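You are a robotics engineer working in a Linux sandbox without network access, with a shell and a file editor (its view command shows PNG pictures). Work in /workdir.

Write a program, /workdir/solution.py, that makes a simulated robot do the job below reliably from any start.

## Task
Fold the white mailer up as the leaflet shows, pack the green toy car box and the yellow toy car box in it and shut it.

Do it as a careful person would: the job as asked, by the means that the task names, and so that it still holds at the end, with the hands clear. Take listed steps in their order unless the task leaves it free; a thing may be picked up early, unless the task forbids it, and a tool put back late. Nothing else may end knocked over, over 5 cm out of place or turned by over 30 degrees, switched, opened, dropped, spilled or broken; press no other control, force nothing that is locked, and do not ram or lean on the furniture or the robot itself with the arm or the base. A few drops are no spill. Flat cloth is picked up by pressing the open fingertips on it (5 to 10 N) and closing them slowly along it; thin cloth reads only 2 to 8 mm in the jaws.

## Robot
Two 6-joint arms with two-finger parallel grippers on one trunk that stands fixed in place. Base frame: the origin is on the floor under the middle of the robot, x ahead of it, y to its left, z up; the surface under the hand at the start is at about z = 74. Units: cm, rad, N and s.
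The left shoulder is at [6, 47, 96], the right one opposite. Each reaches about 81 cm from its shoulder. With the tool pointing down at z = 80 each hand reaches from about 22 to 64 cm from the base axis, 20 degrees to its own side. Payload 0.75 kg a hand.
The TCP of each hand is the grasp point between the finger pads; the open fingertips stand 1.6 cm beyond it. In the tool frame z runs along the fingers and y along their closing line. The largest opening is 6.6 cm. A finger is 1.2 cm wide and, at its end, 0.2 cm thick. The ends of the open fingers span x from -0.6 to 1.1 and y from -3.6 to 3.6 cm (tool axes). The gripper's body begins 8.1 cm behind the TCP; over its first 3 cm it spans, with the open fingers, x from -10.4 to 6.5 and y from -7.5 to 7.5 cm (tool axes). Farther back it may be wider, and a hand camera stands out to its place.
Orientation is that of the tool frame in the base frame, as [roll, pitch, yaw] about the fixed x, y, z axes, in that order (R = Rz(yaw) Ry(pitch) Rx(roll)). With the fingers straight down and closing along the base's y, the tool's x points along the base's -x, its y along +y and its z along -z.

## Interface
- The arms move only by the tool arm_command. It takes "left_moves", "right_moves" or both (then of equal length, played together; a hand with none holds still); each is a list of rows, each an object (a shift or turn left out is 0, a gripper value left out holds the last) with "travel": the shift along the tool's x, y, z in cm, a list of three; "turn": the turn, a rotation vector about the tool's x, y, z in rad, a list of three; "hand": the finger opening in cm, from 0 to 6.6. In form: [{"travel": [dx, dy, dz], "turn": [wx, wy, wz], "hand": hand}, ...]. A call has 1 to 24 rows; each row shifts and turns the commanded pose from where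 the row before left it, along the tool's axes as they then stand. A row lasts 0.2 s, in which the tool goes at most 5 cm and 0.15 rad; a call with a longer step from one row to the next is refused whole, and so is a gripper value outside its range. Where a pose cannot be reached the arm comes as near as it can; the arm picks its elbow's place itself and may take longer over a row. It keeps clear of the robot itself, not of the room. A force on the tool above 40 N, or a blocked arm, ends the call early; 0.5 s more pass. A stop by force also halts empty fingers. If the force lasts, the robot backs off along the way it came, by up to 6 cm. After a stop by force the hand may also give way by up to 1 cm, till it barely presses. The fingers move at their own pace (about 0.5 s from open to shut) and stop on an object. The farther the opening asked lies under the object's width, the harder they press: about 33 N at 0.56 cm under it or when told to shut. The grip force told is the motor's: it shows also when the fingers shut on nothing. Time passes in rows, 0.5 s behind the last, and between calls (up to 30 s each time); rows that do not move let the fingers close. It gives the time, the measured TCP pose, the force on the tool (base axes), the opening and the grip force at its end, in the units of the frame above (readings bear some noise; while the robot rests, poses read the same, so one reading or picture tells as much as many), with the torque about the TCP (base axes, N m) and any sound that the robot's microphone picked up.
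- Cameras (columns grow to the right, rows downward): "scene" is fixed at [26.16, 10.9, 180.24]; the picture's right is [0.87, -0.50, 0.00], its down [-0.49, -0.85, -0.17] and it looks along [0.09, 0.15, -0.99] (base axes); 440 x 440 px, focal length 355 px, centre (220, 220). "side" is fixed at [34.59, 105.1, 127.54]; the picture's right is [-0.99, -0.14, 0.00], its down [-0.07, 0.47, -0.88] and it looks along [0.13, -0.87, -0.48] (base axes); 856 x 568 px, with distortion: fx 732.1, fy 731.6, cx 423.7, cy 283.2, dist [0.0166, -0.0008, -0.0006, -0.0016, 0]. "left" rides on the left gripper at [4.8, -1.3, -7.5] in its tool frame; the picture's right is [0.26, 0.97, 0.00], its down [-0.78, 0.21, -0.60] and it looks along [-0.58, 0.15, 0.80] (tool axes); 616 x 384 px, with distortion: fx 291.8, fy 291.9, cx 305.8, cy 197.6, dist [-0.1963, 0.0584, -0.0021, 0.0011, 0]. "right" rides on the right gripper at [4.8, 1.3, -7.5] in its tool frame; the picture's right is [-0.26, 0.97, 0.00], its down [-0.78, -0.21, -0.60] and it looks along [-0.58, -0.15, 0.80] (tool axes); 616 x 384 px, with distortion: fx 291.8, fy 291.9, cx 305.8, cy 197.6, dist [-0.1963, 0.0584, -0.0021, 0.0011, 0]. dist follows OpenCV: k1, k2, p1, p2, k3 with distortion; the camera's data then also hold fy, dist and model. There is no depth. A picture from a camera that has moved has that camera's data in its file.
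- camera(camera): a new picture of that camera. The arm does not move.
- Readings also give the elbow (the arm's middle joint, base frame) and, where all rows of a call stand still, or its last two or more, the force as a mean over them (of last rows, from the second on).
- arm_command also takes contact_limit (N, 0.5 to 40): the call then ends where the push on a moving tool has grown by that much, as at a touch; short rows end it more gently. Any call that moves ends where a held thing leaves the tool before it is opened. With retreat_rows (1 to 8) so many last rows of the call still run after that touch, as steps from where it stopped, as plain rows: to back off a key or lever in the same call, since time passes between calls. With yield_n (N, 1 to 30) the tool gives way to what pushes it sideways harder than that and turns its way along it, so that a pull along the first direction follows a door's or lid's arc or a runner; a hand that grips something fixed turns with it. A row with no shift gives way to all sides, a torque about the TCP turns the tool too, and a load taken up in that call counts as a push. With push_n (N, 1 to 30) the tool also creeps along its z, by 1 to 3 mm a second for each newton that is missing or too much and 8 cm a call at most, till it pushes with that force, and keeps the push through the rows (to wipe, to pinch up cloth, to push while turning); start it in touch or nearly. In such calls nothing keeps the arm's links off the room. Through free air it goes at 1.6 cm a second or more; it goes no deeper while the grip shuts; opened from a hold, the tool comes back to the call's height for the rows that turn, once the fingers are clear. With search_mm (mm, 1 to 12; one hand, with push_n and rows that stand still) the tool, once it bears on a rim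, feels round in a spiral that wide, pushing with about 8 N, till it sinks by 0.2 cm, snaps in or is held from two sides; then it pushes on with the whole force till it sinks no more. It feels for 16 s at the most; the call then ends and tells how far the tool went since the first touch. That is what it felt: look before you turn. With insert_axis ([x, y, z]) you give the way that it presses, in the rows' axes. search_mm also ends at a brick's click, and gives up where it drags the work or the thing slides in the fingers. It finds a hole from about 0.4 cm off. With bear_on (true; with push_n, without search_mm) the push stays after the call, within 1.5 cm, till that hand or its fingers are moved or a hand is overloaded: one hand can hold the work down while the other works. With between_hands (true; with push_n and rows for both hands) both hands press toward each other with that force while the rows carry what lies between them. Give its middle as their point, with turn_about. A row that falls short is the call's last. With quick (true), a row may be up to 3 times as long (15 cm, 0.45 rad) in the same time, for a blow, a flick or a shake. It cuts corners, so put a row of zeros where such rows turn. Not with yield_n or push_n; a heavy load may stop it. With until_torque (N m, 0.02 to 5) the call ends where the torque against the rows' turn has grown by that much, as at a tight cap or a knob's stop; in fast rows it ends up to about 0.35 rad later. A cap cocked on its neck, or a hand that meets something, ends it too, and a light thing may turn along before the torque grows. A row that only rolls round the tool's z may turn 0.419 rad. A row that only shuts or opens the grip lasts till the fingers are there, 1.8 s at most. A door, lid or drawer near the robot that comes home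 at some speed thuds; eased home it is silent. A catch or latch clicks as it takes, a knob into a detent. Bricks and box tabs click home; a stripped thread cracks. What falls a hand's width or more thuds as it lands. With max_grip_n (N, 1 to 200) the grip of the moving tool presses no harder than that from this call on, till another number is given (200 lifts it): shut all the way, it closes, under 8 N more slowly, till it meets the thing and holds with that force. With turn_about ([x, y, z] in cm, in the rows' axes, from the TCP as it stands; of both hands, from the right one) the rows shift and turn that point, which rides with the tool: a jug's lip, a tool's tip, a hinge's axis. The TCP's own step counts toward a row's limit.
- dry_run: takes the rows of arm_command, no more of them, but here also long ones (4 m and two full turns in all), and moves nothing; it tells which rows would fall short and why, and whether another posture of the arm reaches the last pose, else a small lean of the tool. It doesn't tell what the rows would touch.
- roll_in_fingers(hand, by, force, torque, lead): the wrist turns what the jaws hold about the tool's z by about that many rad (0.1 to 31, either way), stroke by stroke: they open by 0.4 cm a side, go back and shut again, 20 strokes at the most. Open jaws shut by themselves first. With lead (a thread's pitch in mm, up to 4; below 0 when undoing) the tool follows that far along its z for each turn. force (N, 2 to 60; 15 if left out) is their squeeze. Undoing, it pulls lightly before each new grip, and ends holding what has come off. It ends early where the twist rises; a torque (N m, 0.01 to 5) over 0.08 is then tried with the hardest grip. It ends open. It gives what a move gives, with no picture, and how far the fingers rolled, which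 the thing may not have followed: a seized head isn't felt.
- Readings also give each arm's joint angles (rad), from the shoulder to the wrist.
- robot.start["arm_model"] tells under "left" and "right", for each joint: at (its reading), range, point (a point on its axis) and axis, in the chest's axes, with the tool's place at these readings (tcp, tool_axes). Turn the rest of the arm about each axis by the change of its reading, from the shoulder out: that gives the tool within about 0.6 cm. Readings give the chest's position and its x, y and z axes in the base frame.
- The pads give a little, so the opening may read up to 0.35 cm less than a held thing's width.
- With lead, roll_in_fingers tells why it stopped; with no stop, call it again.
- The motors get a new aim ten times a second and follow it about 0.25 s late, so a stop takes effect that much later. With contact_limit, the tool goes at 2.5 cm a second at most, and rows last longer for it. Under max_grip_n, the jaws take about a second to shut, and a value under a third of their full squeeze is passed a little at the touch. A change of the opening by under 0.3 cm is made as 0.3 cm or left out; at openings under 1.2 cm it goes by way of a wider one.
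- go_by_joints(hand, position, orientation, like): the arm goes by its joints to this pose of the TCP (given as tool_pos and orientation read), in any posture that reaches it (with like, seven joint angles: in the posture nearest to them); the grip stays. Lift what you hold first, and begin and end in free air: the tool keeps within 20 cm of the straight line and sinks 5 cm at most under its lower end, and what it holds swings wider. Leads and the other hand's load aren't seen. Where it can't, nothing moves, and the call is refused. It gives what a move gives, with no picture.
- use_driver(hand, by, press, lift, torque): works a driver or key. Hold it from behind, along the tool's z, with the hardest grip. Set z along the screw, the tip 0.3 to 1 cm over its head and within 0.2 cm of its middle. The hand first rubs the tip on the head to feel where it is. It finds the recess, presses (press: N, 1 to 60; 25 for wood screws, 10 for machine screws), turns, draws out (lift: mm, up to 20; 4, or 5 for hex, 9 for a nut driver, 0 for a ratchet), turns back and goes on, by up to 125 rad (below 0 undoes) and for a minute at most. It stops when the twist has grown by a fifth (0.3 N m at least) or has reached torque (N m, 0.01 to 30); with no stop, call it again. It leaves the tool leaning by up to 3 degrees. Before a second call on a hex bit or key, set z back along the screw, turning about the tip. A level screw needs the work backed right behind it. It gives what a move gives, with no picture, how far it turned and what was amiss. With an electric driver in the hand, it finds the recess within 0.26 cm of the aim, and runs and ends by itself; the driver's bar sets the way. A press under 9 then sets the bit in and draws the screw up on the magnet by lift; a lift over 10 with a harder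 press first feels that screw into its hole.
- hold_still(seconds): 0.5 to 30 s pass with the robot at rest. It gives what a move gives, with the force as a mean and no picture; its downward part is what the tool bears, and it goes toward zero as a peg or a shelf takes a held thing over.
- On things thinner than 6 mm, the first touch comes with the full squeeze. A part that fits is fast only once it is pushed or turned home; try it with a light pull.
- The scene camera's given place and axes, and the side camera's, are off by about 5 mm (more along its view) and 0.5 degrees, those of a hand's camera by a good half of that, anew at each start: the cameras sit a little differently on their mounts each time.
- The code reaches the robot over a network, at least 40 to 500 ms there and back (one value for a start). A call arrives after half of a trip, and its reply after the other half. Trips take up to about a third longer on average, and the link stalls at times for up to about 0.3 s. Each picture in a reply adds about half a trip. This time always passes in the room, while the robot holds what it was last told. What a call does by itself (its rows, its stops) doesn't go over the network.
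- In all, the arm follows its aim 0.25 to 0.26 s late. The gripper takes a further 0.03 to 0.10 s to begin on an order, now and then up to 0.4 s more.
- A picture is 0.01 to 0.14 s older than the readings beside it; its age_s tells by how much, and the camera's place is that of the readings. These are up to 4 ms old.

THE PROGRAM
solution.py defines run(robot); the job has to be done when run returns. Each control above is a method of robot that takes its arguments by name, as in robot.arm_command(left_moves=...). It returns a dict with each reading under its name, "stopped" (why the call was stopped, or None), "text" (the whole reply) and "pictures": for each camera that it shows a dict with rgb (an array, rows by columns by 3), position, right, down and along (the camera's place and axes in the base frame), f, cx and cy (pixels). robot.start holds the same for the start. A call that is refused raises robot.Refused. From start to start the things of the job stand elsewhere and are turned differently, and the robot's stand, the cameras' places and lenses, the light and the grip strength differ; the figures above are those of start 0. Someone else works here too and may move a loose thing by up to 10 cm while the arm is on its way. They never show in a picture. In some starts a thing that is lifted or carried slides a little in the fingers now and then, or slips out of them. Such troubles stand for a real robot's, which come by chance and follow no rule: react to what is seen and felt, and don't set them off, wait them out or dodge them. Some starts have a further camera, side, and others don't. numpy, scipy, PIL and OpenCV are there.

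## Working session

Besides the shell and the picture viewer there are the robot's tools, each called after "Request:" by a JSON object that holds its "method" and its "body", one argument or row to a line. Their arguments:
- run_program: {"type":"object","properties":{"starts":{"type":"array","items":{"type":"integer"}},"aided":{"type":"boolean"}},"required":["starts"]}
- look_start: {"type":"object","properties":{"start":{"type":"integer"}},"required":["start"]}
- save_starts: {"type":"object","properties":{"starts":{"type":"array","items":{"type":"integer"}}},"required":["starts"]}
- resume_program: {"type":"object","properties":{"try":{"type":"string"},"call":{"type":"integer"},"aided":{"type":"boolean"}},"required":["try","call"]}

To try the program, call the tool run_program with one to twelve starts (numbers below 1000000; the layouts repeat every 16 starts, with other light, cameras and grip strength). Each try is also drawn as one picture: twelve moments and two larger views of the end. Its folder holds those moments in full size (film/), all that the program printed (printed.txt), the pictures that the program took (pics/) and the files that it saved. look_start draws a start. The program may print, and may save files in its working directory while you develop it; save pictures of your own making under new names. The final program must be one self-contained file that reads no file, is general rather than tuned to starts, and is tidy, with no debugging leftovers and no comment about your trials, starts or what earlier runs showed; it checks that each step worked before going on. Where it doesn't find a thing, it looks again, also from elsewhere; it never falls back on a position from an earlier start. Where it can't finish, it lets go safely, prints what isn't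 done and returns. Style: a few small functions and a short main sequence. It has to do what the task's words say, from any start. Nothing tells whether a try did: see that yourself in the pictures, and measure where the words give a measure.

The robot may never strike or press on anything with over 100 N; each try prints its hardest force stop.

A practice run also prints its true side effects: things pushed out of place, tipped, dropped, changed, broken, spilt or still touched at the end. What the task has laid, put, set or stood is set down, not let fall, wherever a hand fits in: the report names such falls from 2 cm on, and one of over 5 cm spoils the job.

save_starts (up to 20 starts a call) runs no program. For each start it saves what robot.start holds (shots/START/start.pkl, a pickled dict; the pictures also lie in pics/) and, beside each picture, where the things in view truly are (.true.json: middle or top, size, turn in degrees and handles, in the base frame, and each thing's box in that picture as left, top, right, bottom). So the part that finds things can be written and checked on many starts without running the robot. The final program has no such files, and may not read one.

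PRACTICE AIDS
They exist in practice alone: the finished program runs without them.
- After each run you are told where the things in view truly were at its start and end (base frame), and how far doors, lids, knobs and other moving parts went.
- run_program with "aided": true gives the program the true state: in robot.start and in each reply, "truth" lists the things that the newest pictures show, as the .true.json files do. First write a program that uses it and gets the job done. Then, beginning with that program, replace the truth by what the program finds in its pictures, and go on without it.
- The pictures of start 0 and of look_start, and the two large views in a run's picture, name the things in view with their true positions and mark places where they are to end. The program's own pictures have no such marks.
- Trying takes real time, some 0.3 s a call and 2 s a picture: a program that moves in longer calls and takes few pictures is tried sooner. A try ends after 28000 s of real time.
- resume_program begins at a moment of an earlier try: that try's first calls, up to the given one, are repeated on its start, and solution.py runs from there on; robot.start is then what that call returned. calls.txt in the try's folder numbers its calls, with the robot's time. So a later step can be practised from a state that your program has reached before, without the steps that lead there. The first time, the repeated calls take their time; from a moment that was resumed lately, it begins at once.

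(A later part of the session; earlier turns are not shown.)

Request:
{"method": "run_program", "body": {
  "starts": [3,7,13,15,0,5,10,18],
  "aided": true
}}

```text
start 3: the program ran to its end; ended at 758 s after 400 calls; force stops 0; side effects: none; picture: runs/057_start3/film.png
truly, at the start (base frame, cm): white mailer middle [33.5, 20.8, 74.1], turned -52.0 degrees; green toy car box middle [32.5, 44.2, 74.9], turned -14.0 degrees; white mailer inside top [33.8, 21.0, 74.3], turned -52.0 degrees; yellow toy car box middle [51.0, -6.8, 74.9], turned -24.0 degrees; white mailer right front ear middle [33.5, 7.1, 74.1], turned to -0.0 degrees (shut 90.0, open 0.0); white mailer front wall middle [26.8, 15.6, 74.1], turned to 0.0 degrees (shut 90.0, open 0.0); white mailer right outer wall middle [40.7, 11.3, 74.1], turned to -0.0 degrees (shut 90.0, open 0.0); white mailer right wall top middle [42.8, 8.7, 74.1], turned to 0.0 degrees (shut 90.0, open 0.0); white mailer right inner wall middle [44.8, 6.0, 74.1], turned to 0.0 degrees (shut 90.0, open 0.0); white mailer left front ear middle [20.3, 24.3, 74.1], turned to -0.0 degrees (shut 90.0, open 0.0); white mailer right back ear middle [46.7, 17.2, 74.1], turned to 0.0 degrees (shut 90.0, open 0.0); white mailer left lid wing middle [40.7, 38.9, 74.1], turned to 0.0 degrees (shut 90.0, open 0.0); white mailer left back ear middle [33.4, 34.5, 74.1], turned to 0.0 degrees (shut 90.0, open 0.0); white mailer back wall middle [40.2, 25.9, 74.1], turned to -0.0 degrees (shut 90.0, open 0.0); white mailer left inner wall middle [22.1, 35.5, 74.1], turned to 0.0 degrees (shut 90.0, open 0.0); white mailer left outer wall middle [26.2, 30.2, 74.1], turned to -0.0 degrees (shut 90.0, open 0.0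)
truly, at the end (base frame, cm): white mailer middle [35.9, 7.8, 74.2], turned -87.0 degrees; green toy car box middle [32.5, 44.2, 74.9], turned -14.0 degrees; white mailer inside top [36.3, 7.8, 74.3], turned -87.0 degrees; yellow toy car box middle [50.4, -24.6, 74.9], turned -9.0 degrees; white mailer left inner wall middle [35.0, 26.4, 74.2], turned to 0.0 degrees (shut 90.0, open 0.0); white mailer left wall top middle [35.2, 23.1, 74.2], turned to 0.3 degrees (shut 90.0, open 0.0); white mailer right inner wall middle [36.8, -10.8, 74.2], turned to -0.1 degrees (shut 90.0, open 0.0); white mailer left outer wall middle [35.3, 19.7, 74.2], turned to -0.0 degrees (shut 90.0, open 0.0); white mailer left front ear middle [28.2, 17.9, 76.8], turned to -35.8 degrees (shut 90.0, open 0.0); white mailer right wall top middle [36.6, -7.5, 74.2], turned to 0.2 degrees (shut 90.0, open 0.0); white mailer left back ear middle [43.7, 19.1, 74.2], turned to 0.2 degrees (shut 90.0, open 0.0); white mailer right front ear middle [29.2, -2.9, 76.8], turned to -35.8 degrees (shut 90.0, open 0.0); white mailer right outer wall middle [36.5, -4.1, 74.2], turned to -0.0 degrees (shut 90.0, open 0.0); basket hoop middle [33.5, -38.5, 74.8], turned -90.0 degrees; white mailer right back ear middle [44.7, -1.8, 75.9], turned to 49.0 degrees (shut 90.0, open 0.0); white mailer left lid wing middle [52.2, 18.5, 74.2], turned to 0.1 degrees (shut 90.0, open 0.0)
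truly, parts that move: white mailer right front ear turns from 90 (shut) to 0 (open) degrees: -0 at the start, -75.8 to -0 on the way, -35.8 at the end; white mailer front wall turns from 90 (shut) to 0 (open) degrees: 0 at the start, 0 to 160.8 on the way, 81.8 at the end; white mailer right outer wall turns from 90 (shut) to 0 (open) degrees: -0 at the start, -0 to 0.1 on the way, -0 at the end; white mailer right wall top turns from 90 (shut) to 0 (open) degrees: 0 at the start, 0 to 0.3 on the way, 0.2 at the end; white mailer right inner wall turns from 90 (shut) to 0 (open) degrees: 0 at the start, -0.1 to 0 on the way, -0.1 at the end; white mailer left front ear turns from 90 (shut) to 0 (open) degrees: -0 at the start, -75.8 to -0 on the way, -35.8 at the end; white mailer right back ear turns from 90 (shut) to 0 (open) degrees: 0 at the start, 0 to 92.2 on the way, 49 at the end; white mailer left lid wing turns from 90 (shut) to 0 (open) degrees: 0 at the start, 0 to 0.1 on the way, 0.1 at the end
FAILED back no success in 4 attempts

start 7: the program ran to its end; ended at 1482 s after 654 calls; force stops 0; side effects: none; picture: runs/057_start7/film.png
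truly, at the start (base frame, cm): white mailer middle [36.8, 15.8, 74.1], turned -125.0 degrees; green toy car box middle [31.9, 47.9, 74.9], turned 26.0 degrees; white mailer inside top [37.1, 15.6, 74.3], turned -125.0 degrees; yellow toy car box middle [46.4, -10.4, 74.9], turned -20.0 degrees; white mailer right inner wall middle [26.2, 0.5, 74.1], turned to 0.0 degrees (shut 90.0, open 0.0); white mailer right wall top middle [28.1, 3.2, 74.1], turned to 0.0 degrees (shut 90.0, open 0.0); white mailer right outer wall middle [30.0, 6.0, 74.1], turned to -0.0 degrees (shut 90.0, open 0.0); white mailer right back ear middle [37.4, 2.1, 74.1], turned to 0.0 degrees (shut 90.0, open 0.0); white mailer right front ear middle [23.8, 11.6, 74.1], turned to -0.0 degrees (shut 90.0, open 0.0); white mailer left front ear middle [36.2, 29.5, 74.1], turned to -0.0 degrees (shut 90.0, open 0.0); white mailer left inner wall middle [47.4, 31.1, 74.1], turned to 0.0 degrees (shut 90.0, open 0.0); white mailer left wall top middle [45.5, 28.4, 74.1], turned to 0.0 degrees (shut 90.0, open 0.0); white mailer right lid wing middle [44.9, -1.9, 74.1], turned to 0.0 degrees (shut 90.0, open 0.0); white mailer left outer wall middle [43.6, 25.6, 74.1], turned to -0.0 degrees (shut 90.0, open 0.0); white mailer back wall middle [43.7, 11.0, 74.1], turned to -0.0 degrees (shut 90.0, open 0.0); white mailer front wall middle [29.9, 20.6, 74.1], turned to 0.0 degrees (shut 90.0, open 0.0)
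truly, at the end (base frame, cm): white mailer middle [36.6, 1.9, 74.1], turned -90.0 degrees; green toy car box middle [36.7, 4.6, 75.2], turned 179.0 degrees; white mailer inside top [37.0, 1.9, 74.3], turned -90.0 degrees; yellow toy car box middle [36.8, -0.8, 75.2], turned 0.0 degrees; white mailer right wall top middle [36.5, -6.6, 80.2], turned to 92.7 degrees (shut 90.0, open 0.0); white mailer right outer wall middle [36.5, -6.9, 77.2], turned to 89.6 degrees (shut 90.0, open 0.0); white mailer right inner wall middle [36.5, -6.2, 77.2], turned to 86.6 degrees (shut 90.0, open 0.0); white mailer right lid wing middle [36.6, -5.8, 77.8], turned to 89.9 degrees (shut 90.0, open 0.0); white mailer right back ear middle [39.5, -6.6, 77.0], turned to 89.5 degrees (shut 90.0, open 0.0); white mailer right front ear middle [33.4, -6.5, 77.1], turned to 89.5 degrees (shut 90.0, open 0.0); white mailer left wall top middle [36.6, 10.5, 80.2], turned to 92.8 degrees (shut 90.0, open 0.0); white mailer left outer wall middle [36.6, 10.8, 77.2], turned to 89.6 degrees (shut 90.0, open 0.0); white mailer left front ear middle [33.6, 10.5, 77.1], turned to 89.5 degrees (shut 90.0, open 0.0); white mailer left back ear middle [39.6, 10.4, 77.0], turned to 89.5 degrees (shut 90.0, open 0.0); white mailer left inner wall middle [36.6, 10.1, 77.2], turned to 86.5 degrees (shut 90.0, open 0.0); white mailer left lid wing middle [36.7, 9.7, 77.8], turned to 89.0 degrees (shut 90.0, open 0.0)
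truly, parts that move: white mailer right inner wall turns from 90 (shut) to 0 (open) degrees: 0 at the start, -0.1 to 109.6 on the way, 86.6 at the end; white mailer right wall top turns from 90 (shut) to 0 (open) degrees: 0 at the start, 0 to 94.6 on the way, 92.7 at the end; white mailer right outer wall turns from 90 (shut) to 0 (open) degrees: -0 at the start, -0 to 93.6 on the way, 89.6 at the end; white mailer right back ear turns from 90 (shut) to 0 (open) degrees: 0 at the start, -47.8 to 170.4 on the way, 89.5 at the end; white mailer right front ear turns from 90 (shut) to 0 (open) degrees: -0 at the start, -70.5 to 172 on the way, 89.5 at the end; white mailer left front ear turns from 90 (shut) to 0 (open) degrees: -0 at the start, -70.5 to 172 on the way, 89.5 at the end; white mailer left inner wall turns from 90 (shut) to 0 (open) degrees: 0 at the start, 0 to 109.3 on the way, 86.5 at the end; white mailer left wall top turns from 90 (shut) to 0 (open) degrees: 0 at the start, 0 to 98.7 on the way, 92.8 at the end

start 13: the program ran to its end; ended at 716 s after 389 calls; force stops 0; side effects: none; picture: runs/057_start13/film.png
truly, at the start (base frame, cm): white mailer middle [31.7, 17.0, 74.1], turned -64.0 degrees; green toy car box middle [53.3, 45.3, 74.9], turned 10.0 degrees; white mailer inside top [32.0, 17.2, 74.3], turned -64.0 degrees; yellow toy car box middle [48.5, -9.2, 74.9], turned -28.0 degrees; white mailer right front ear middle [28.9, 3.6, 74.1], turned to -0.0 degrees (shut 90.0, open 0.0); white mailer right outer wall middle [36.8, 6.3, 74.1], turned to -0.0 degrees (shut 90.0, open 0.0); white mailer right wall top middle [38.3, 3.2, 74.1], turned to 0.0 degrees (shut 90.0, open 0.0); white mailer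 right inner wall middle [39.7, 0.2, 74.1], turned to 0.0 degrees (shut 90.0, open 0.0); white mailer front wall middle [24.1, 13.4, 74.1], turned to 0.0 degrees (shut 90.0, open 0.0); white mailer right back ear middle [43.9, 10.8, 74.1], turned to 0.0 degrees (shut 90.0, open 0.0); white mailer back wall middle [39.3, 20.7, 74.1], turned to -0.0 degrees (shut 90.0, open 0.0); white mailer left front ear middle [19.5, 23.2, 74.1], turned to -0.0 degrees (shut 90.0, open 0.0); white mailer left lid wing middle [42.5, 33.2, 74.1], turned to 0.0 degrees (shut 90.0, open 0.0); white mailer left back ear middle [34.5, 30.4, 74.1], turned to 0.0 degrees (shut 90.0, open 0.0); white mailer left inner wall middle [23.6, 33.8, 74.1], turned to 0.0 degrees (shut 90.0, open 0.0); white mailer left outer wall middle [26.5, 27.7, 74.1], turned to -0.0 degrees (shut 90.0, open 0.0)
truly, at the end (base frame, cm): white mailer middle [36.9, 5.8, 74.2], turned -89.0 degrees; green toy car box middle [53.3, 45.3, 74.9], turned 10.0 degrees; white mailer inside top [37.3, 5.8, 74.3], turned -89.0 degrees; yellow toy car box middle [51.0, -25.4, 74.9], turned -9.0 degrees; white mailer left inner wall middle [36.5, 24.4, 74.2], turned to -0.0 degrees (shut 90.0, open 0.0); white mailer right inner wall middle [37.3, -12.8, 74.2], turned to -0.0 degrees (shut 90.0, open 0.0); white mailer left wall top middle [36.6, 21.1, 74.2], turned to 0.3 degrees (shut 90.0, open 0.0); white mailer right wall top middle [37.2, -9.5, 74.2], turned to 0.3 degrees (shut 90.0, open 0.0); white mailer left front ear middle [29.5, 16.1, 76.8], turned to -34.3 degrees (shut 90.0, open 0.0); white mailer left outer wall middle [36.6, 17.7, 74.2], turned to 0.0 degrees (shut 90.0, open 0.0); white mailer right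 front ear middle [30.0, -4.8, 76.8], turned to -34.3 degrees (shut 90.0, open 0.0); white mailer right outer wall middle [37.2, -6.1, 74.2], turned to -0.0 degrees (shut 90.0, open 0.0); white mailer left back ear middle [45.0, 16.9, 74.2], turned to 0.2 degrees (shut 90.0, open 0.0); white mailer right back ear middle [45.4, -4.0, 75.9], turned to 48.7 degrees (shut 90.0, open 0.0); basket hoop middle [33.5, -38.5, 74.8], turned -90.0 degrees; press plunger middle [48.5, -40.7, 78.7], turned -90.0 degrees
truly, parts that move: white mailer right front ear turns from 90 (shut) to 0 (open) degrees: -0 at the start, -71.7 to -0 on the way, -34.3 at the end; white mailer right outer wall turns from 90 (shut) to 0 (open) degrees: -0 at the start, -0 to 0.1 on the way, -0 at the end; white mailer right wall top turns from 90 (shut) to 0 (open) degrees: 0 at the start, 0 to 0.3 on the way, 0.3 at the end; white mailer right inner wall turns from 90 (shut) to 0 (open) degrees: 0 at the start, 0 to 0 on the way, -0 at the end; white mailer front wall turns from 90 (shut) to 0 (open) degrees: 0 at the start, 0 to 159.6 on the way, 81.6 at the end; white mailer right back ear turns from 90 (shut) to 0 (open) degrees: 0 at the start, 0 to 93.3 on the way, 48.7 at the end; white mailer back wall turns from 90 (shut) to 0 (open) degrees: -0 at the start, -0 to -0 on the way, -0 at the end; white mailer left front ear turns from 90 (shut) to 0 (open) degrees: -0 at the start, -71.7 to -0 on the way, -34.3 at the end
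FAILED back no success in 4 attempts

start 15: the program ran to its end; ended at 1227 s after 569 calls; force stops 1, the hardest at 40 N; side effects: none; picture: runs/057_start15/film.png
truly, at the start (base frame, cm): white mailer middle [33.2, 21.7, 74.1], turned -116.0 degrees; green toy car box middle [27.2, 47.6, 74.9], turned 12.0 degrees; white mailer inside top [33.5, 21.5, 74.3], turned -116.0 degrees; yellow toy car box middle [37.9, -6.8, 74.9], turned -40.0 degrees; white mailer left front ear middle [30.4, 35.1, 74.1], turned to -0.0 degrees (shut 90.0, open 0.0); white mailer left wall top middle [39.8, 35.5, 74.1], turned to 0.0 degrees (shut 90.0, open 0.0); white mailer left inner wall middle [41.2, 38.5, 74.1], turned to 0.0 degrees (shut 90.0, open 0.0); white mailer left outer wall middle [38.3, 32.4, 74.1], turned to -0.0 degrees (shut 90.0, open 0.0); white mailer right inner wall middle [25.1, 4.9, 74.1], turned to 0.0 degrees (shut 90.0, open 0.0); white mailer right wall top middle [26.6, 7.9, 74.1], turned to 0.0 degrees (shut 90.0, open 0.0); white mailer right outer wall middle [28.0, 10.9, 74.1], turned to -0.0 degrees (shut 90.0, open 0.0); white mailer right back ear middle [36.0, 8.3, 74.1], turned to 0.0 degrees (shut 90.0, open 0.0); white mailer left back ear middle [45.4, 27.9, 74.1], turned to 0.0 degrees (shut 90.0, open 0.0); white mailer front wall middle [25.6, 25.3, 74.1], turned to 0.0 degrees (shut 90.0, open 0.0); white mailer right lid wing middle [44.0, 5.5, 74.1], turned to 0.0 degrees (shut 90.0, open 0.0); white mailer right front ear middle [21.0, 15.5, 74.1], turned to -0.0 degrees (shut 90.0, open 0.0)
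truly, at the end (base frame, cm): white mailer middle [37.1, 5.0, 74.1], turned -89.0 degrees; green toy car box middle [27.2, 47.6, 74.9], turned 12.0 degrees; white mailer inside top [37.5, 5.0, 74.3], turned -89.0 degrees; yellow toy car box middle [50.6, -25.2, 74.9], turned -11.0 degrees; white mailer left lid wing middle [44.0, 15.0, 85.4], turned to 5.7 degrees (shut 90.0, open 0.0); white mailer right lid wing middle [44.4, -4.8, 85.4], turned to 0.0 degrees (shut 90.0, open 0.0); white mailer right wall top middle [37.2, -6.7, 79.9], turned to 31.3 degrees (shut 90.0, open 0.0); white mailer right inner wall middle [37.2, -3.9, 81.1], turned to 68.7 degrees (shut 90.0, open 0.0); white mailer left inner wall middle [36.9, 23.6, 74.2], turned to 0.1 degrees (shut 90.0, open 0.0); white mailer left wall top middle [36.9, 20.3, 74.2], turned to 0.5 degrees (shut 90.0, open 0.0); white mailer right outer wall middle [37.2, -5.3, 76.8], turned to 61.4 degrees (shut 90.0, open 0.0); white mailer left back ear middle [40.6, 14.0, 77.4], turned to 79.3 degrees (shut 90.0, open 0.0); white mailer right front ear middle [32.9, -3.7, 77.7], turned to 85.1 degrees (shut 90.0, open 0.0); white mailer left front ear middle [32.7, 13.4, 77.7], turned to 91.7 degrees (shut 90.0, open 0.0); white mailer right back ear middle [40.8, -3.4, 77.4], turned to 91.5 degrees (shut 90.0, open 0.0); white mailer left outer wall middle [36.9, 16.9, 74.2], turned to 0.1 degrees (shut 90.0, open 0.0)
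truly, parts that move: white mailer left front ear turns from 90 (shut) to 0 (open) degrees: -0 at the start, -61.6 to 172 on the way, 91.7 at the end; white mailer left wall top turns from 90 (shut) to 0 (open) degrees: 0 at the start, 0 to 0.7 on the way, 0.5 at the end; white mailer left inner wall turns from 90 (shut) to 0 (open) degrees: 0 at the start, 0 to 0.1 on the way, 0.1 at the end; white mailer left outer wall turns from 90 (shut) to 0 (open) degrees: -0 at the start, -0.1 to 3.2 on the way, 0.1 at the end; white mailer right inner wall turns from 90 (shut) to 0 (open) degrees: 0 at the start, -0.1 to 116.8 on the way, 68.7 at the end; white mailer right wall top turns from 90 (shut) to 0 (open) degrees: 0 at the start, 0 to 56.8 on the way, 31.3 at the end; white mailer right outer wall turns from 90 (shut) to 0 (open) degrees: -0 at the start, -0 to 105.2 on the way, 61.4 at the end; white mailer right back ear turns from 90 (shut) to 0 (open) degrees: 0 at the start, -47.6 to 172 on the way, 91.5 at the end
FAILED rside no success in 4 attempts

start 0: the program ran to its end; ended at 1546 s after 697 calls; force stops 1, the hardest at 40 N; side effects: none; picture: runs/057_start0/film.png
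truly, at the start (base frame, cm): white mailer middle [40.4, 23.9, 74.1], turned -54.0 degrees; green toy car box middle [39.7, 47.3, 74.9], turned 12.0 degrees; white mailer inside top [40.7, 24.2, 74.3], turned -54.0 degrees; yellow toy car box middle [40.3, -9.4, 74.9], turned 19.0 degrees; white mailer right front ear middle [40.1, 10.3, 74.1], turned to -0.0 degrees (shut 90.0, open 0.0); white mailer left inner wall middle [29.3, 38.9, 74.1], turned to 0.0 degrees (shut 90.0, open 0.0); white mailer left wall top middle [31.3, 36.2, 74.1], turned to 0.0 degrees (shut 90.0, open 0.0); white mailer front wall middle [33.6, 18.9, 74.1], turned to 0.0 degrees (shut 90.0, open 0.0); white mailer left back ear middle [40.6, 37.6, 74.1], turned to 0.0 degrees (shut 90.0, open 0.0); white mailer left outer wall middle [33.3, 33.5, 74.1], turned to -0.0 degrees (shut 90.0, open 0.0); white mailer left lid wing middle [48.0, 41.9, 74.1], turned to 0.0 degrees (shut 90.0, open 0.0); white mailer right outer wall middle [47.4, 14.4, 74.1], turned to -0.0 degrees (shut 90.0, open 0.0); white mailer right wall top middle [49.4, 11.6, 74.1], turned to 0.0 degrees (shut 90.0, open 0.0); white mailer right inner wall middle [51.4, 9.0, 74.1], turned to 0.0 degrees (shut 90.0, open 0.0); white mailer left front ear middle [27.2, 27.8, 74.1], turned to -0.0 degrees (shut 90.0, open 0.0); white mailer back wall middle [47.2, 29.0, 74.1], turned to -0.0 degrees (shut 90.0, open 0.0)
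truly, at the end (base frame, cm): white mailer middle [37.9, 1.6, 74.1], turned -88.0 degrees; green toy car box middle [38.3, 4.4, 75.2], turned -179.0 degrees; white mailer inside top [38.3, 1.6, 74.3], turned -88.0 degrees; yellow toy car box middle [38.4, -1.3, 75.2], turned 1.0 degrees; white mailer right wall top middle [38.2, -6.9, 80.2], turned to 92.7 degrees (shut 90.0, open 0.0); white mailer right outer wall middle [38.2, -7.2, 77.2], turned to 89.6 degrees (shut 90.0, open 0.0); white mailer right front ear middle [35.1, -7.0, 77.1], turned to 89.5 degrees (shut 90.0, open 0.0); white mailer right lid wing middle [38.2, -6.1, 77.8], turned to 89.0 degrees (shut 90.0, open 0.0); white mailer right inner wall middle [38.1, -6.5, 77.2], turned to 86.6 degrees (shut 90.0, open 0.0); white mailer right back ear middle [41.1, -6.8, 77.0], turned to 89.5 degrees (shut 90.0, open 0.0); white mailer left wall top middle [37.7, 10.1, 80.2], turned to 93.0 degrees (shut 90.0, open 0.0); white mailer left outer wall middle [37.6, 10.5, 77.2], turned to 89.6 degrees (shut 90.0, open 0.0); white mailer left back ear middle [40.6, 10.2, 77.0], turned to 89.5 degrees (shut 90.0, open 0.0); white mailer left inner wall middle [37.7, 9.8, 77.2], turned to 86.3 degrees (shut 90.0, open 0.0); white mailer left lid wing middle [37.8, 9.4, 77.8], turned to 89.0 degrees (shut 90.0, open 0.0); white mailer left front ear middle [34.6, 10.0, 77.1], turned to 89.5 degrees (shut 90.0, open 0.0)
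truly, parts that move: white mailer right front ear turns from 90 (shut) to 0 (open) degrees: -0 at the start, -69.2 to 172 on the way, 89.5 at the end; white mailer left inner wall turns from 90 (shut) to 0 (open) degrees: 0 at the start, 0 to 109.2 on the way, 86.3 at the end; white mailer left wall top turns from 90 (shut) to 0 (open) degrees: 0 at the start, 0 to 98.8 on the way, 93 at the end; white mailer front wall turns from 90 (shut) to 0 (open) degrees: 0 at the start, 0 to 157.8 on the way, 89.3 at the end; white mailer left back ear turns from 90 (shut) to 0 (open) degrees: 0 at the start, -17 to 171 on the way, 89.5 at the end; white mailer left outer wall turns from 90 (shut) to 0 (open) degrees: -0 at the start, -0.2 to 90.6 on the way, 89.6 at the end; white mailer left lid wing turns from 90 (shut) to 0 (open) degrees: 0 at the start, -0.2 to 165.7 on the way, 89 at the end; white mailer right outer wall turns from 90 (shut) to 0 (open) degrees: -0 at the start, -0 to 93 on the way, 89.6 at the end

start 5: the program ran to its end; ended at 770 s after 375 calls; force stops 0; side effects: none; picture: runs/057_start5/film.png
truly, at the start (base frame, cm): white mailer middle [39.1, 21.1, 74.1], turned -56.0 degrees; green toy car box middle [35.3, 50.5, 74.9], turned -26.0 degrees; white mailer inside top [39.4, 21.3, 74.3], turned -56.0 degrees; yellow toy car box middle [39.3, -11.0, 74.9], turned -13.0 degrees; white mailer right front ear middle [38.3, 7.4, 74.1], turned to -0.0 degrees (shut 90.0, open 0.0); white mailer front wall middle [32.2, 16.4, 74.1], turned to 0.0 degrees (shut 90.0, open 0.0); white mailer left inner wall middle [28.7, 36.5, 74.1], turned to 0.0 degrees (shut 90.0, open 0.0); white mailer left wall top middle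 [30.5, 33.8, 74.1], turned to 0.0 degrees (shut 90.0, open 0.0); white mailer left back ear middle [39.9, 34.8, 74.1], turned to 0.0 degrees (shut 90.0, open 0.0); white mailer left outer wall middle [32.4, 31.0, 74.1], turned to -0.0 degrees (shut 90.0, open 0.0); white mailer right outer wall middle [45.8, 11.3, 74.1], turned to -0.0 degrees (shut 90.0, open 0.0); white mailer left lid wing middle [47.4, 38.8, 74.1], turned to 0.0 degrees (shut 90.0, open 0.0); white mailer right wall top middle [47.7, 8.5, 74.1], turned to 0.0 degrees (shut 90.0, open 0.0); white mailer left front ear middle [26.1, 25.4, 74.1], turned to -0.0 degrees (shut 90.0, open 0.0); white mailer right inner wall middle [49.6, 5.7, 74.1], turned to 0.0 degrees (shut 90.0, open 0.0); white mailer back wall middle [46.1, 25.9, 74.1], turned to -0.0 degrees (shut 90.0, open 0.0)
truly, at the end (base frame, cm): white mailer middle [36.8, 7.2, 74.2], turned -82.0 degrees; green toy car box middle [35.3, 50.5, 74.9], turned -26.0 degrees; white mailer inside top [37.2, 7.3, 74.3], turned -82.0 degrees; yellow toy car box middle [51.1, -24.6, 74.9], turned -9.0 degrees; white mailer left inner wall middle [34.3, 25.6, 74.2], turned to 0.0 degrees (shut 90.0, open 0.0); white mailer left wall top middle [34.7, 22.3, 74.2], turned to 0.3 degrees (shut 90.0, open 0.0); white mailer right inner wall middle [39.3, -11.2, 74.2], turned to -0.1 degrees (shut 90.0, open 0.0); white mailer left outer wall middle [35.2, 19.0, 74.2], turned to -0.0 degrees (shut 90.0, open 0.0); white mailer right wall top middle [38.9, -7.9, 74.2], turned to 0.2 degrees (shut 90.0, open 0.0); white mailer left back ear middle [43.5, 19.1, 74.2], turned to 0.3 degrees (shut 90.0, open 0.0); white mailer left front ear middle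 [28.3, 16.6, 76.9], turned to -34.4 degrees (shut 90.0, open 0.0); white mailer right front ear middle [31.2, -4.1, 76.9], turned to -34.2 degrees (shut 90.0, open 0.0); white mailer right outer wall middle [38.4, -4.6, 74.2], turned to -0.0 degrees (shut 90.0, open 0.0); basket hoop middle [33.5, -38.5, 74.8], turned -90.0 degrees; white mailer left lid wing middle [52.1, 19.3, 74.2], turned to 0.1 degrees (shut 90.0, open 0.0); white mailer right back ear middle [46.4, -1.6, 75.9], turned to 48.8 degrees (shut 90.0, open 0.0)
truly, parts that move: white mailer right front ear turns from 90 (shut) to 0 (open) degrees: -0 at the start, -72.5 to 0.1 on the way, -34.2 at the end; white mailer front wall turns from 90 (shut) to 0 (open) degrees: 0 at the start, 0 to 159.6 on the way, 83.1 at the end; white mailer left inner wall turns from 90 (shut) to 0 (open) degrees: 0 at the start, 0 to 0.1 on the way, 0 at the end; white mailer left wall top turns from 90 (shut) to 0 (open) degrees: 0 at the start, 0 to 0.5 on the way, 0.3 at the end; white mailer left back ear turns from 90 (shut) to 0 (open) degrees: 0 at the start, 0 to 0.3 on the way, 0.3 at the end; white mailer left outer wall turns from 90 (shut) to 0 (open) degrees: -0 at the start, -0 to 0.2 on the way, -0 at the end; white mailer right outer wall turns from 90 (shut) to 0 (open) degrees: -0 at the start, -0 to 0.1 on the way, -0 at the end; white mailer left lid wing turns from 90 (shut) to 0 (open) degrees: 0 at the start, 0 to 0.2 on the way, 0.1 at the end
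FAILED back no success in 4 attempts

start 10: the program ran to its end; ended at 906 s after 400 calls; force stops 1, the hardest at 44 N; side effects: none; picture: runs/057_start10/film.png
truly, at the start (base frame, cm): white mailer middle [37.6, 20.2, 74.1], turned -113.0 degrees; green toy car box middle [31.6, 41.8, 74.9], turned -13.0 degrees; white mailer inside top [37.9, 20.1, 74.3], turned -113.0 degrees; yellow toy car box middle [40.3, -11.3, 74.9], turned 17.0 degrees; white mailer right inner wall middle [30.2, 3.1, 74.1], turned to 0.0 degrees (shut 90.0, open 0.0); white mailer right wall top middle [31.5, 6.2, 74.1], turned to 0.0 degrees (shut 90.0, open 0.0); white mailer right outer wall middle [32.9, 9.3, 74.1], turned to -0.0 degrees (shut 90.0, open 0.0); white mailer right front ear middle [25.6, 13.5, 74.1], turned to -0.0 degrees (shut 90.0, open 0.0); white mailer right back ear middle [40.9, 6.9, 74.1], turned to 0.0 degrees (shut 90.0, open 0.0); white mailer left inner wall middle [44.9, 37.3, 74.1], turned to 0.0 degrees (shut 90.0, open 0.0); white mailer left wall top middle [43.6, 34.2, 74.1], turned to 0.0 degrees (shut 90.0, open 0.0); white mailer left outer wall middle [42.3, 31.1, 74.1], turned to -0.0 degrees (shut 90.0, open 0.0); white mailer right lid wing middle [49.0, 4.4, 74.1], turned to 0.0 degrees (shut 90.0, open 0.0); white mailer left front ear middle [34.2, 33.5, 74.1], turned to -0.0 degrees (shut 90.0, open 0.0); white mailer front wall middle [29.8, 23.5, 74.1], turned to 0.0 degrees (shut 90.0, open 0.0); white mailer back wall middle [45.3, 16.9, 74.1], turned to -0.0 degrees (shut 90.0, open 0.0)
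truly, at the end (base frame, cm): white mailer middle [36.8, 6.7, 74.2], turned -89.0 degrees; green toy car box middle [31.6, 41.8, 74.9], turned -13.0 degrees; white mailer inside top [37.2, 6.7, 74.3], turned -89.0 degrees; yellow toy car box middle [51.1, -25.1, 74.9], turned -10.0 degrees; white mailer left inner wall middle [36.4, 25.3, 74.2], turned to 0.0 degrees (shut 90.0, open 0.0); white mailer left wall top middle [36.5, 21.9, 74.2], turned to 0.3 degrees (shut 90.0, open 0.0); white mailer right inner wall middle [37.2, -12.0, 74.2], turned to -0.1 degrees (shut 90.0, open 0.0); white mailer left front ear middle [29.6, 16.9, 76.9], turned to -35.7 degrees (shut 90.0, open 0.0); white mailer right wall top middle [37.2, -8.6, 74.2], turned to 0.2 degrees (shut 90.0, open 0.0); white mailer left outer wall middle [36.5, 18.6, 74.2], turned to 0.0 degrees (shut 90.0, open 0.0); white mailer right front ear middle [30.0, -3.9, 76.9], turned to -35.6 degrees (shut 90.0, open 0.0); white mailer left back ear middle [44.9, 17.7, 74.2], turned to 0.4 degrees (shut 90.0, open 0.0); white mailer right outer wall middle [37.1, -5.2, 74.2], turned to -0.0 degrees (shut 90.0, open 0.0); white mailer right back ear middle [45.3, -3.2, 75.9], turned to 48.4 degrees (shut 90.0, open 0.0); basket hoop middle [33.5, -38.5, 74.8], turned -90.0 degrees; press plunger middle [48.5, -40.7, 78.7], turned -90.0 degrees
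truly, parts that move: white mailer right inner wall turns from 90 (shut) to 0 (open) degrees: 0 at the start, -0.1 to 0 on the way, -0.1 at the end; white mailer right wall top turns from 90 (shut) to 0 (open) degrees: 0 at the start, 0 to 0.5 on the way, 0.2 at the end; white mailer right outer wall turns from 90 (shut) to 0 (open) degrees: -0 at the start, -0 to 0.1 on the way, -0 at the end; white mailer right front ear turns from 90 (shut) to 0 (open) degrees: -0 at the start, -71.3 to 0.1 on the way, -35.6 at the end; white mailer right back ear turns from 90 (shut) to 0 (open) degrees: 0 at the start, 0 to 93.6 on the way, 48.4 at the end; white mailer left inner wall turns from 90 (shut) to 0 (open) degrees: 0 at the start, 0 to 0.1 on the way, 0 at the end; white mailer left wall top turns from 90 (shut) to 0 (open) degrees: 0 at the start, 0 to 0.5 on the way, 0.3 at the end; white mailer left outer wall turns from 90 (shut) to 0 (open) degrees: -0 at the start, -0 to 0.4 on the way, 0 at the end
FAILED back no success in 4 attempts

start 18: the program ran to its end; ended at 806 s after 390 calls; force stops 0; side effects: none; picture: runs/057_start18/film.png
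truly, at the start (base frame, cm): white mailer middle [37.0, 20.6, 74.1], turned -117.0 degrees; green toy car box middle [27.5, 44.4, 74.9], turned 25.0 degrees; white mailer inside top [37.3, 20.4, 74.3], turned -117.0 degrees; yellow toy car box middle [40.1, -10.9, 74.9], turned -8.0 degrees; white mailer right inner wall middle [28.7, 4.0, 74.1], turned to 0.0 degrees (shut 90.0, open 0.0); white mailer right wall top middle [30.2, 6.9, 74.1], turned to 0.0 degrees (shut 90.0, open 0.0); white mailer right outer wall middle [31.7, 10.0, 74.1], turned to -0.0 degrees (shut 90.0, open 0.0); white mailer right back ear middle [39.6, 7.2, 74.1], turned to 0.0 degrees (shut 90.0, open 0.0); white mailer right front ear middle [24.7, 14.6, 74.1], turned to -0.0 degrees (shut 90.0, open 0.0); white mailer right lid wing middle [47.6, 4.2, 74.1], turned to 0.0 degrees (shut 90.0, open 0.0); white mailer back wall middle [44.6, 16.8, 74.1], turned to -0.0 degrees (shut 90.0, open 0.0); white mailer front wall middle [29.4, 24.4, 74.1], turned to 0.0 degrees (shut 90.0, open 0.0); white mailer left front ear middle [34.4, 34.1, 74.1], turned to -0.0 degrees (shut 90.0, open 0.0); white mailer left wall top middle [43.8, 34.3, 74.1], turned to 0.0 degrees (shut 90.0, open 0.0); white mailer left inner wall middle [45.3, 37.3, 74.1], turned to 0.0 degrees (shut 90.0, open 0.0); white mailer left outer wall middle [42.3, 31.3, 74.1], turned to -0.0 degrees (shut 90.0, open 0.0)
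truly, at the end (base frame, cm): white mailer middle [36.7, 5.8, 74.2], turned -89.0 degrees; green toy car box middle [27.5, 44.4, 74.9], turned 25.0 degrees; white mailer inside top [37.1, 5.8, 74.3], turned -89.0 degrees; yellow toy car box middle [50.6, -25.4, 74.9], turned -10.0 degrees; white mailer left inner wall middle [36.3, 24.4, 74.2], turned to 0.0 degrees (shut 90.0, open 0.0); white mailer right inner wall middle [37.1, -12.8, 74.2], turned to -0.1 degrees (shut 90.0, open 0.0); white mailer left wall top middle [36.4, 21.1, 74.2], turned to 0.3 degrees (shut 90.0, open 0.0); white mailer right wall top middle [37.0, -9.4, 74.2], turned to 0.3 degrees (shut 90.0, open 0.0); white mailer left front ear middle [29.4, 16.2, 76.9], turned to -33.8 degrees (shut 90.0, open 0.0); white mailer left outer wall middle [36.5, 17.7, 74.2], turned to -0.0 degrees (shut 90.0, open 0.0); white mailer right front ear middle [29.9, -4.8, 76.9], turned to -33.7 degrees (shut 90.0, open 0.0); white mailer right outer wall middle [37.0, -6.1, 74.2], turned to 0.0 degrees (shut 90.0, open 0.0); white mailer left back ear middle [44.8, 16.9, 74.2], turned to 0.4 degrees (shut 90.0, open 0.0); basket hoop middle [33.5, -38.5, 74.8], turned -90.0 degrees; white mailer right back ear middle [45.2, -4.0, 76.0], turned to 49.6 degrees (shut 90.0, open 0.0); press plunger middle [48.5, -40.7, 78.7], turned -90.0 degrees
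truly, parts that move: white mailer right inner wall turns from 90 (shut) to 0 (open) degrees: 0 at the start, -0.1 to 0 on the way, -0.1 at the end; white mailer right wall top turns from 90 (shut) to 0 (open) degrees: 0 at the start, 0 to 0.5 on the way, 0.3 at the end; white mailer right outer wall turns from 90 (shut) to 0 (open) degrees: -0 at the start, -0 to 0.1 on the way, 0 at the end; white mailer right back ear turns from 90 (shut) to 0 (open) degrees: 0 at the start, 0 to 93.4 on the way, 49.6 at the end; white mailer right front ear turns from 90 (shut) to 0 (open) degrees: -0 at the start, -63.1 to 0.1 on the way, -33.7 at the end; white mailer right lid wing turns from 90 (shut) to 0 (open) degrees: 0 at the start, 0 to 0.2 on the way, 0.2 at the end; white mailer back wall turns from 90 (shut) to 0 (open) degrees: -0 at the start, -0 to 0.1 on the way, -0 at the end; white mailer front wall turns from 90 (shut) to 0 (open) degrees: 0 at the start, 0 to 157.5 on the way, 82.7 at the end
FAILED back no success in 4 attempts
```

```bash
cd /workdir; python dev/summ.py 057 survey2 | cut -c1-900
```

```text
057_start0 <survey2 123> flick fw14/0 [38.8 3.8 -85] lfe-34 fw85 rfe-34 <front 158> 
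  !164 drag_blank:174 stopped in row 4 (right hand): force 40 N (the rea
  [38.2 4.1 -88] flick rbe16/1 [38.9 3.8 -90] lbe-6+6 bw79 rbe-8+8 <back 233> [39 3.6 -90] bw63 rbe93 fw79 rfe97 <rears 269> [39.1 3.8 -90] lbe94 bw67 lfe94 fw69 <lears 306> [39.5 4.1 -92] fw85 <walls 330> flick riw6/7 raise[26,11,9,85,67] [39.5 4 -92] row26 rwt11 riw9 <rraise 360> roll[93,46,19,85,67] s s s k2 close[90,81,100,87,87] press[90,93,86,88,88] [38.4 4.8 -91] bw89 rwt93 riw86 <rside 422> flick liw7/7 raise[0,9,9,88,90] [38.5 5 -91] low30 lwt9 liw9 <lraise 451> roll[90,59,18,88,90] s s s k2 close[90,81,99,87,88] press[90,93,86,89,89] [38.3 4.2 -90] lwt93 liw86 <lside 512> [38.3 4.2 -90] <green 553> [38.3 4.3 -90] <yellow 585> [38.3 4.7 -91] lwg89 <lwing 615> [38.6 2.3 -90] [-0.2 0.5 -0] rwg86 <rwing 646> s [37.9 1.6 -88] [-0.2 0.5 0.1] l91 t-1+74 rwg89 <shut 697>
057_start10 <survey2 113> 
  the flap's edge slips off the finger B146 flick:77
  [38 7 -83.] [37.7 5.3 -89] flick fw13/0 [38.3 4.9 -87] lfe-36 fw87 rfe-36 <front 202> 
  the flap's edge slips off the finger B233 flick:77
  [37.6 6 -82] rbe42-42 
  !249 drag_blank:175 stopped in row 4 (left hand): force 44 N (the read
  [37.6 4.9 -90] 
  the flap's edge slips off the finger B289 flick:77
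  [36.9 6.4 -89] rbe46-46 
  the flap's edge slips off the finger B330 flick:77
  [36.2 7.7 -88] [37.7 5.1 -90] 
  the flap's edge slips off the finger B386 flick:77
  [36.8 6.7 -89] 
  FAILED back no success in 4 attempts B396 BACKOFF
 
057_start13 <survey2 132> flick fw14/0 [37.4 3.8 -85] rfe-34 fw82 lfe-34+30 <front 167> [37.4 4 -87] 
  the flap's edge slips off the finger B218 flick:77
  [36.7 5.4 -85] rbe46-46 [37.3 4.5 -89] 
  the flap's edge slips off the finger B278 flick:77
  [36.6 5.9 -88] 
  the flap's edge slips off the finger B319 flick:77
  [36 7.1 -87] [37.6 4.6 -90] 
  the flap's edge slips off the finger B375 flick:77
  [36.9 5.8 -89] 
  FAILED back no success in 4 attempts B385 BACKOFF
 
057_start15 <survey2 117> flick fw12/0 [38 5.4 -88] lfe-29 fw83 rfe-29 <front 150> flick rbe20/0 [38.4 5.3 -90] lbe-4 bw78 rbe-9+9 <back 208> [38.6 5.2 -90] bw59 fw78 rbe94 rfe92 <rears 243> [39.1 5 -94] lbe80 lfe92 lwg6-6 bw62 fw68 <lears 279> [39.3 5 -96] fw83 <walls 300> [38.9 5.1 -93] flick riw5/5 raise[25,10,9,83,63] [38.9 5.1 -93] riw9 rwt10 row25 <rraise 345> roll[104,25,15,72,62] 
  !375 close_side:276 stopped in row 13 (right hand): force 40 N (the re
  the inner wall did not come against the outer wall B386 close_side:291
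  [39.3 5.9 -92] bw78 fw64 l4 riw46-6 rwt31+9 row61 roll[90,43,59,65,79] 
  the inner wall did not come against the outer wall B437 close_side:291
  [36.6 4.8 -90] bw75 rbe91 riw64-14 rwt30+20 rfe86 roll[90,34,70,66,75] 
  the inner wall did not come against the outer wall B484 close_side:291
  [35.7 4.7 -90] bw79 riw68-18 rwt31+19 [37.1 4.7 -90] roll[90,34,72,67,78] 
  the inner wall did not come against the outer wall B554 close_side:291
  [37.1 5 -89] riw69-19 rwt31+19 
  FAILED rside no success in 4 attempts B565 BACKOFF
 
057_start18 <survey2 136> 
  !150 flick:67 right hand OOR: row 2 (row 2: the arm would meet t
  !155 flick:67 right hand OOR: row 2 (row 2: the arm would meet t
  flick fw9/0 [37.6 5.6 -84] [0.3 0.5 -0.4] lfe-34 fw84 rfe-34 <front 174> [37.5 4.1 -90] [0.3 0.6 0.1] 
  the flap's edge slips off the finger B220 flick:77
  [37.2 4.9 -84] [0.3 0.6 -0.1] rbe44-44 [37.2 4.1 -89] [0.4 0.6 -0.4] 
  the flap's edge slips off the finger B276 flick:77
  [36.4 5.3 -88] [0.4 0.6 -0.3] rbe47-47 
  the flap's edge slips off the finger B319 flick:77
  [35.8 6.6 -87] [0.4 0.5 -0] [37.4 4.6 -90] [0.3 0.6 0.4] 
  the flap's edge slips off the finger B376 flick:77
  [36.7 5.8 -89] [0.4 0.6 0.2] 
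  FAILED back no success in 4 attempts B386 BACKOFF
 
057_start3 <survey2 125> 
  the flap's edge slips off the finger B157 flick:77
  [37.4 6.2 -84] [37.4 5.2 -89] flick fw10/0 [38.1 4.8 -86] rfe-36 fw82 lfe-36+33 <front 214> 
  the flap's edge slips off the finger B245 flick:77
  [37.4 6 -85] rbe44-44 [37.4 5 -90] 
  the flap's edge slips off the finger B301 flick:77
  [36.8 6 -89] 
  the flap's edge slips off the finger B342 flick:77
  [36.3 6.9 -88] 
  the flap's edge slips off the finger B386 flick:77
  [35.9 7.8 -87] 
  FAILED back no success in 4 attempts B396 BACKOFF
 
057_start5 <survey2 123> flick fw17/0 [38.9 4.7 -82] lfe-35+33 fw84 rfe-35 <front 161> [38.3 4.9 -86] [37.9 5.1 -88] 
  the flap's edge slips off the finger B223 flick:77
  [37.3 6.4 -87] rbe41-41 
  the flap's edge slips off the finger B265 flick:77
  [37.2 6.9 -80] rbe46-46 [37.7 5.1 -89] 
  the flap's edge slips off the finger B320 flick:77
  [36.9 6.5 -88] 
  the flap's edge slips off the finger B361 flick:77
  [36.8 7.2 -82] 
  FAILED back no success in 4 attempts B371 BACKOFF
 
057_start7 <survey2 117> flick fw15/0 [37.1 5.4 -90] [0.9 0.5 0.8] lfe-34 fw84 rfe-34 <front 151> flick rbe19/0 [37.6 5 -91] [0.8 0.5 0.9] lbe-8+8 bw81 rbe-10+10 <back 209> [37.6 4.9 -91] [0.8 0.6 0.9] fw79 bw68 rbe93 rfe97 <rears 243> [38 5.3 -91] [0.8 0.5 0.4] lfe94 lbe91 fw70 bw72 <lears 278> [38.3 5.4 -94] [0.9 0.5 0.7] fw85 <walls 299> flick riw6/5 raise[25,9,9,85,72] [38.5 5.2 -94] [0.8 0.6 0.7] rwt9 row24 riw9 <rraise 330> roll[94,48,17,84,72] s s s k2 close[90,81,100,87,88] press[90,93,86,88,88] [37.2 5.2 -90] [0.9 0.6 0.4] fw88 bw89 rwt93 riw86 <rside 391> flick liw7/6 raise[0,9,10,88,89] [37.3 5.2 -90] [0.9 0.6 0.4] liw10 lwt9 low26 <lraise 420> roll[90,56,20,88,89] s s s k2 close[90,80,100,86,89] press[90,93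,86,89,89] [37.1 4.4 -91] [0.9 0.5 0.9] liw86 lwt93 <lside 479> [37.2 4.4 -91] [0.9 0.5 0.9] <green 513> [37.2 4.4 -91] [0.9 0.6 0.9] <yellow 550> [37.4 4.3 -91] [0.9 0.7 0
```

```bash
cd /workdir; cat dev/flk.py dev/tr.py; diff src_ctx10a/e_fold.py src/e_fold.py
```

```text
import sys; sys.path.insert(0,'/workdir/dev')
from dv import *
for run in sorted(glob.glob('/workdir/runs/'+sys.argv[1]+'*')):
    name=run.split('/')[-1]; st=pickle.load(open(glob.glob(run+'/state/*.pkl')[0],'rb'))
    A={h:Arm(h,st['start']) for h in('left','right')}
    FL={int(l.split()[0]):l.split()[2:5] for l in open(run+'/dev.txt') if 'FLICK' in l}
    L=[l for l in readlog(name)]; byn={l['n']:l for l in L}
    for n,res in FL.items():
        h='left' if res[0][0]=='l' else 'right'; o=[]
        for k in (n-3,n-2):
            l=byn[k]; m=A[h]; m.read(l['r']); m.offset,m.aimed,_=l['arms'][h]; F=Frame(*l['place']).seen_by(m)
            out=-Y if res[0]=='fw' else X
            f=lambda p:F.local(p.tip+p.R[:,1]*np.sign(p.R[:,1]@F.axes@out)*3.3)
            o.append((f(m.now),f(m.goal)))
        width={'fw':6.01,'rbe':4.91}.get(res[0],8.81)
        at=o[0][0]-width*out; r=o[1][0]-at; g=o[1][1]-at
        rad=lambda r:(round(float(np.hypot(r@out,r[2]))-width,1),round(float(np.degrees(np.arctan2(r[2],r@out)))),round(float(r@np.cross(out,Z)),1))
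        print(name[4:],res,'now',rad(r),'goal',rad(g))
"""trace of tips in the TRUE mailer frame if known: tr.py run from to [pattern]"""
import sys; sys.path.insert(0,'/workdir/dev')
from dv import *
a=sys.argv; start=re.search(r'start(\d+)',sorted(glob.glob(f'/workdir/runs/{a[1]}*'))[0])[1]
st=pickle.load(open(glob.glob(f'/workdir/runs/*_start{start}/state/*.pkl')[0],'rb'))
A={h:Arm(h,st['start']) for h in('left','right')}; f=lambda p,d=1:' '.join(f'{x:.{d}f}' for x in p)
for l in readlog(a[1]):
    if l['kind']!='arm_command' or not int(a[2])<=l['n']<=int(a[3]) or len(a)>4 and not re.search(a[4],l['site']): continue
    o=''; F=Frame(*l['place'])
    for h,m in A.items():
        m.read(l['r']); m.offset,m.aimed,_=l['arms'][h]
        if h+'_moves' in l['kw']:
            p=m.now; e=(p.tip-m.goal.tip)@F.axes; z=p.R[:,2]@F.axes
            o+=f" |{h[0]}{len(l['kw'][h+'_moves'])} {f(F.local(p.tip))} L{np.degrees(np.arctan2(-z[0],-z[2])):.0f} w{m.width:.2f} g{m.squeeze:.0f} F {f(m.force@F.axes,0)}"+(f" err {f(e)}" if np.abs(e).max()>.35 else '')
    print(l['n'],l['site'].split('>')[-2 if 'against' in l['site'] else -1].split(':')[-1],o,'STOP'*bool(l['r']['stopped']),l['r'].get('heard') or '')
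59c59,60
<     by friction and lets it go, so that the flap stands off the table.
---
>     by friction and lets it go, so that the flap stands off the table. Where the edge slips off, the
>     finger shoots on over the flap; it then tries again, pressing harder.
61c62
<     foot = crease.at * [1, 1, 0] + width * crease.out
---
>     foot, out = crease.at * [1, 1, 0] + width * crease.out, crease.out
63,72c64,77
<     rig.travel({arm: at(foot + 0.9 * crease.out + 3 * Z)}, clear=8)
<     rig.move({arm: at(foot + 0.9 * crease.out + 0.8 * Z)}, speed=5)
<     rig.move({arm: at(foot + 0.9 * crease.out, -4 * Z)}, speed=2)
<     floor = np.clip(felt()[2], -0.4, 0.4) * Z
<     holder.against(arm, [at(foot + floor + (1 - t) * 0.9 * crease.out, -t * preload * crease.out - 2.5 * Z)
<                          for t in np.linspace(0.2, 1, 5)], speed=3)
<     crease = crease._replace(at=crease.at + floor + np.clip(felt() @ crease.out, -0.5, 0.5) * crease.out)
<     holder.against(arm, [at(crease.point(a, width - 0.1, 0.1), -preload * crease.along(a)) for a in (0.47 * lift, lift)], speed=20)
<     holder.against(arm, [at(crease.point(lift, width + 0.8)), at(crease.point(0.6 * lift, width + 1.8))], speed=8)
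<     return crease
---
>     rig.travel({arm: at(foot + 0.9 * out + 3 * Z)}, clear=8)
>     for push in preload + np.arange(0, 7, 2):
>         rig.move({arm: at(foot + 0.9 * out + 0.8 * Z)}, speed=5)
>         rig.move({arm: at(foot + 0.9 * out, -4 * Z)}, speed=2)
>         floor = np.clip(felt()[2], -0.4, 0.4) * Z
>         holder.against(arm, [at(foot + floor + (1 - t) * 0.9 * out, -t * push * out - 2.5 * Z)
>                              for t in np.linspace(0.2, 1, 5)], speed=3)
>         arc = crease._replace(at=crease.at + floor + np.clip(felt() @ out, -0.5, 0.5) * out)
>         holder.against(arm, [at(arc.point(a, width - 0.1, 0.1), -push * arc.along(a)) for a in (0.47 * lift, lift)], speed=20)
>         slipped = felt() @ out < -0.62 * width
>         holder.against(arm, [at(arc.point(lift, width + 0.8)), at(arc.point(0.6 * lift, width + 1.8))], speed=8)
>         if not slipped:
>             return arc
>     raise Failure("the flap's edge slips off the finger")
85c90
< def fold_front_wall(mailer, effort, angle=162):
---
> def fold_front_wall(mailer):
91c96,101
<     wall = flick(rig, arm, holder, at, Crease(np.array([4, -5.4, 0.14]), -Y, Z, 17), width, 13 + 2 * effort)
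---
>     wall = Crease(np.array([4, -5.4, 0.14]), -Y, Z, 17)
>     if mailer.angle("front wall") < 20:
>         wall, angle = flick(rig, arm, holder, at, wall, width, 15), 163
>     else:
>         angle = 167
>         rig.travel({arm: at(wall.point(36, width + 1.8))}, clear=8)
109c119
< def take_ear(mailer, start, effort):
---
> def take_ear(mailer, start):
120c130
<         ear = flick(rig, arm, holder, at, Crease(np.array([8.49, 8.4, 0.14]), X, Z, 5.6), 4.91, 11 + 2 * effort)
---
>         ear = flick(rig, arm, holder, at, Crease(np.array([8.49, 8.4, 0.14]), X, Z, 5.6), 4.91, 11)
132c142
< def fold_back_wall(mailer, effort, angle=158):
---
> def fold_back_wall(mailer, angle=158):
136c146
<     side, wall = mailer.frame.seen_by(arm), take_ear(mailer, start, effort)
---
>     side, wall = mailer.frame.seen_by(arm), take_ear(mailer, start)
181,187c191,197
< def stand_front_wall(rig, arm, holder, angle, effort):
<     """Push the front wall, which leans out at an angle, upright from outside."""
<     side, outside = holder.frame.seen_by(arm), 6.7 + 5.5 / np.tan(np.radians(np.clip(angle, 55, 78)))
<     at = lambda u, v, w=2.6, force=None: side.pose([u, -v, w], down(52, -25), -Y, force=force)
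<     rig.travel({arm: at(17, outside - 1, 6)}, clear=8, posture=FLIPPED)
<     holder.against(arm, [at(12, outside), at(6.5, outside - 0.5), at(6.5, 5.6 - 0.3 * effort, force=4 * Y)], speed=8)
<     holder.against(arm, [at(6.5, 7.8), at(12, 7.8), at(17, 7, 6)], speed=12)
---
> def stand_front_wall(rig, arm, holder, effort):
>     """Push the front wall, which the sweeps have left leaning out, upright from outside."""
>     side = holder.frame.seen_by(arm)
>     at = lambda u, v, w=3.4, force=None: side.pose([u, -v, w], down(35, -10), 0.5 * Z - Y, force=force)
>     rig.travel({arm: at(8, 10, 8)}, clear=8)
>     holder.against(arm, [at(7, 10), at(7, 5.7 - 0.3 * effort, force=4 * Y)], speed=8)
>     holder.against(arm, [at(7, 8.5), at(13, 9, 8)], speed=12)
254c264,265
<     rig.move({arm: [on_side(side, [24, 0, 11], 30, 0), on_side(side, [23, 0, 2], 40, 0)]})
---
>     rig.travel({arm: on_side(side, [24, 0, 11], 30, 0)}, clear=11)
>     rig.move({arm: on_side(side, [23, 0, 2], 40, 0)})
```

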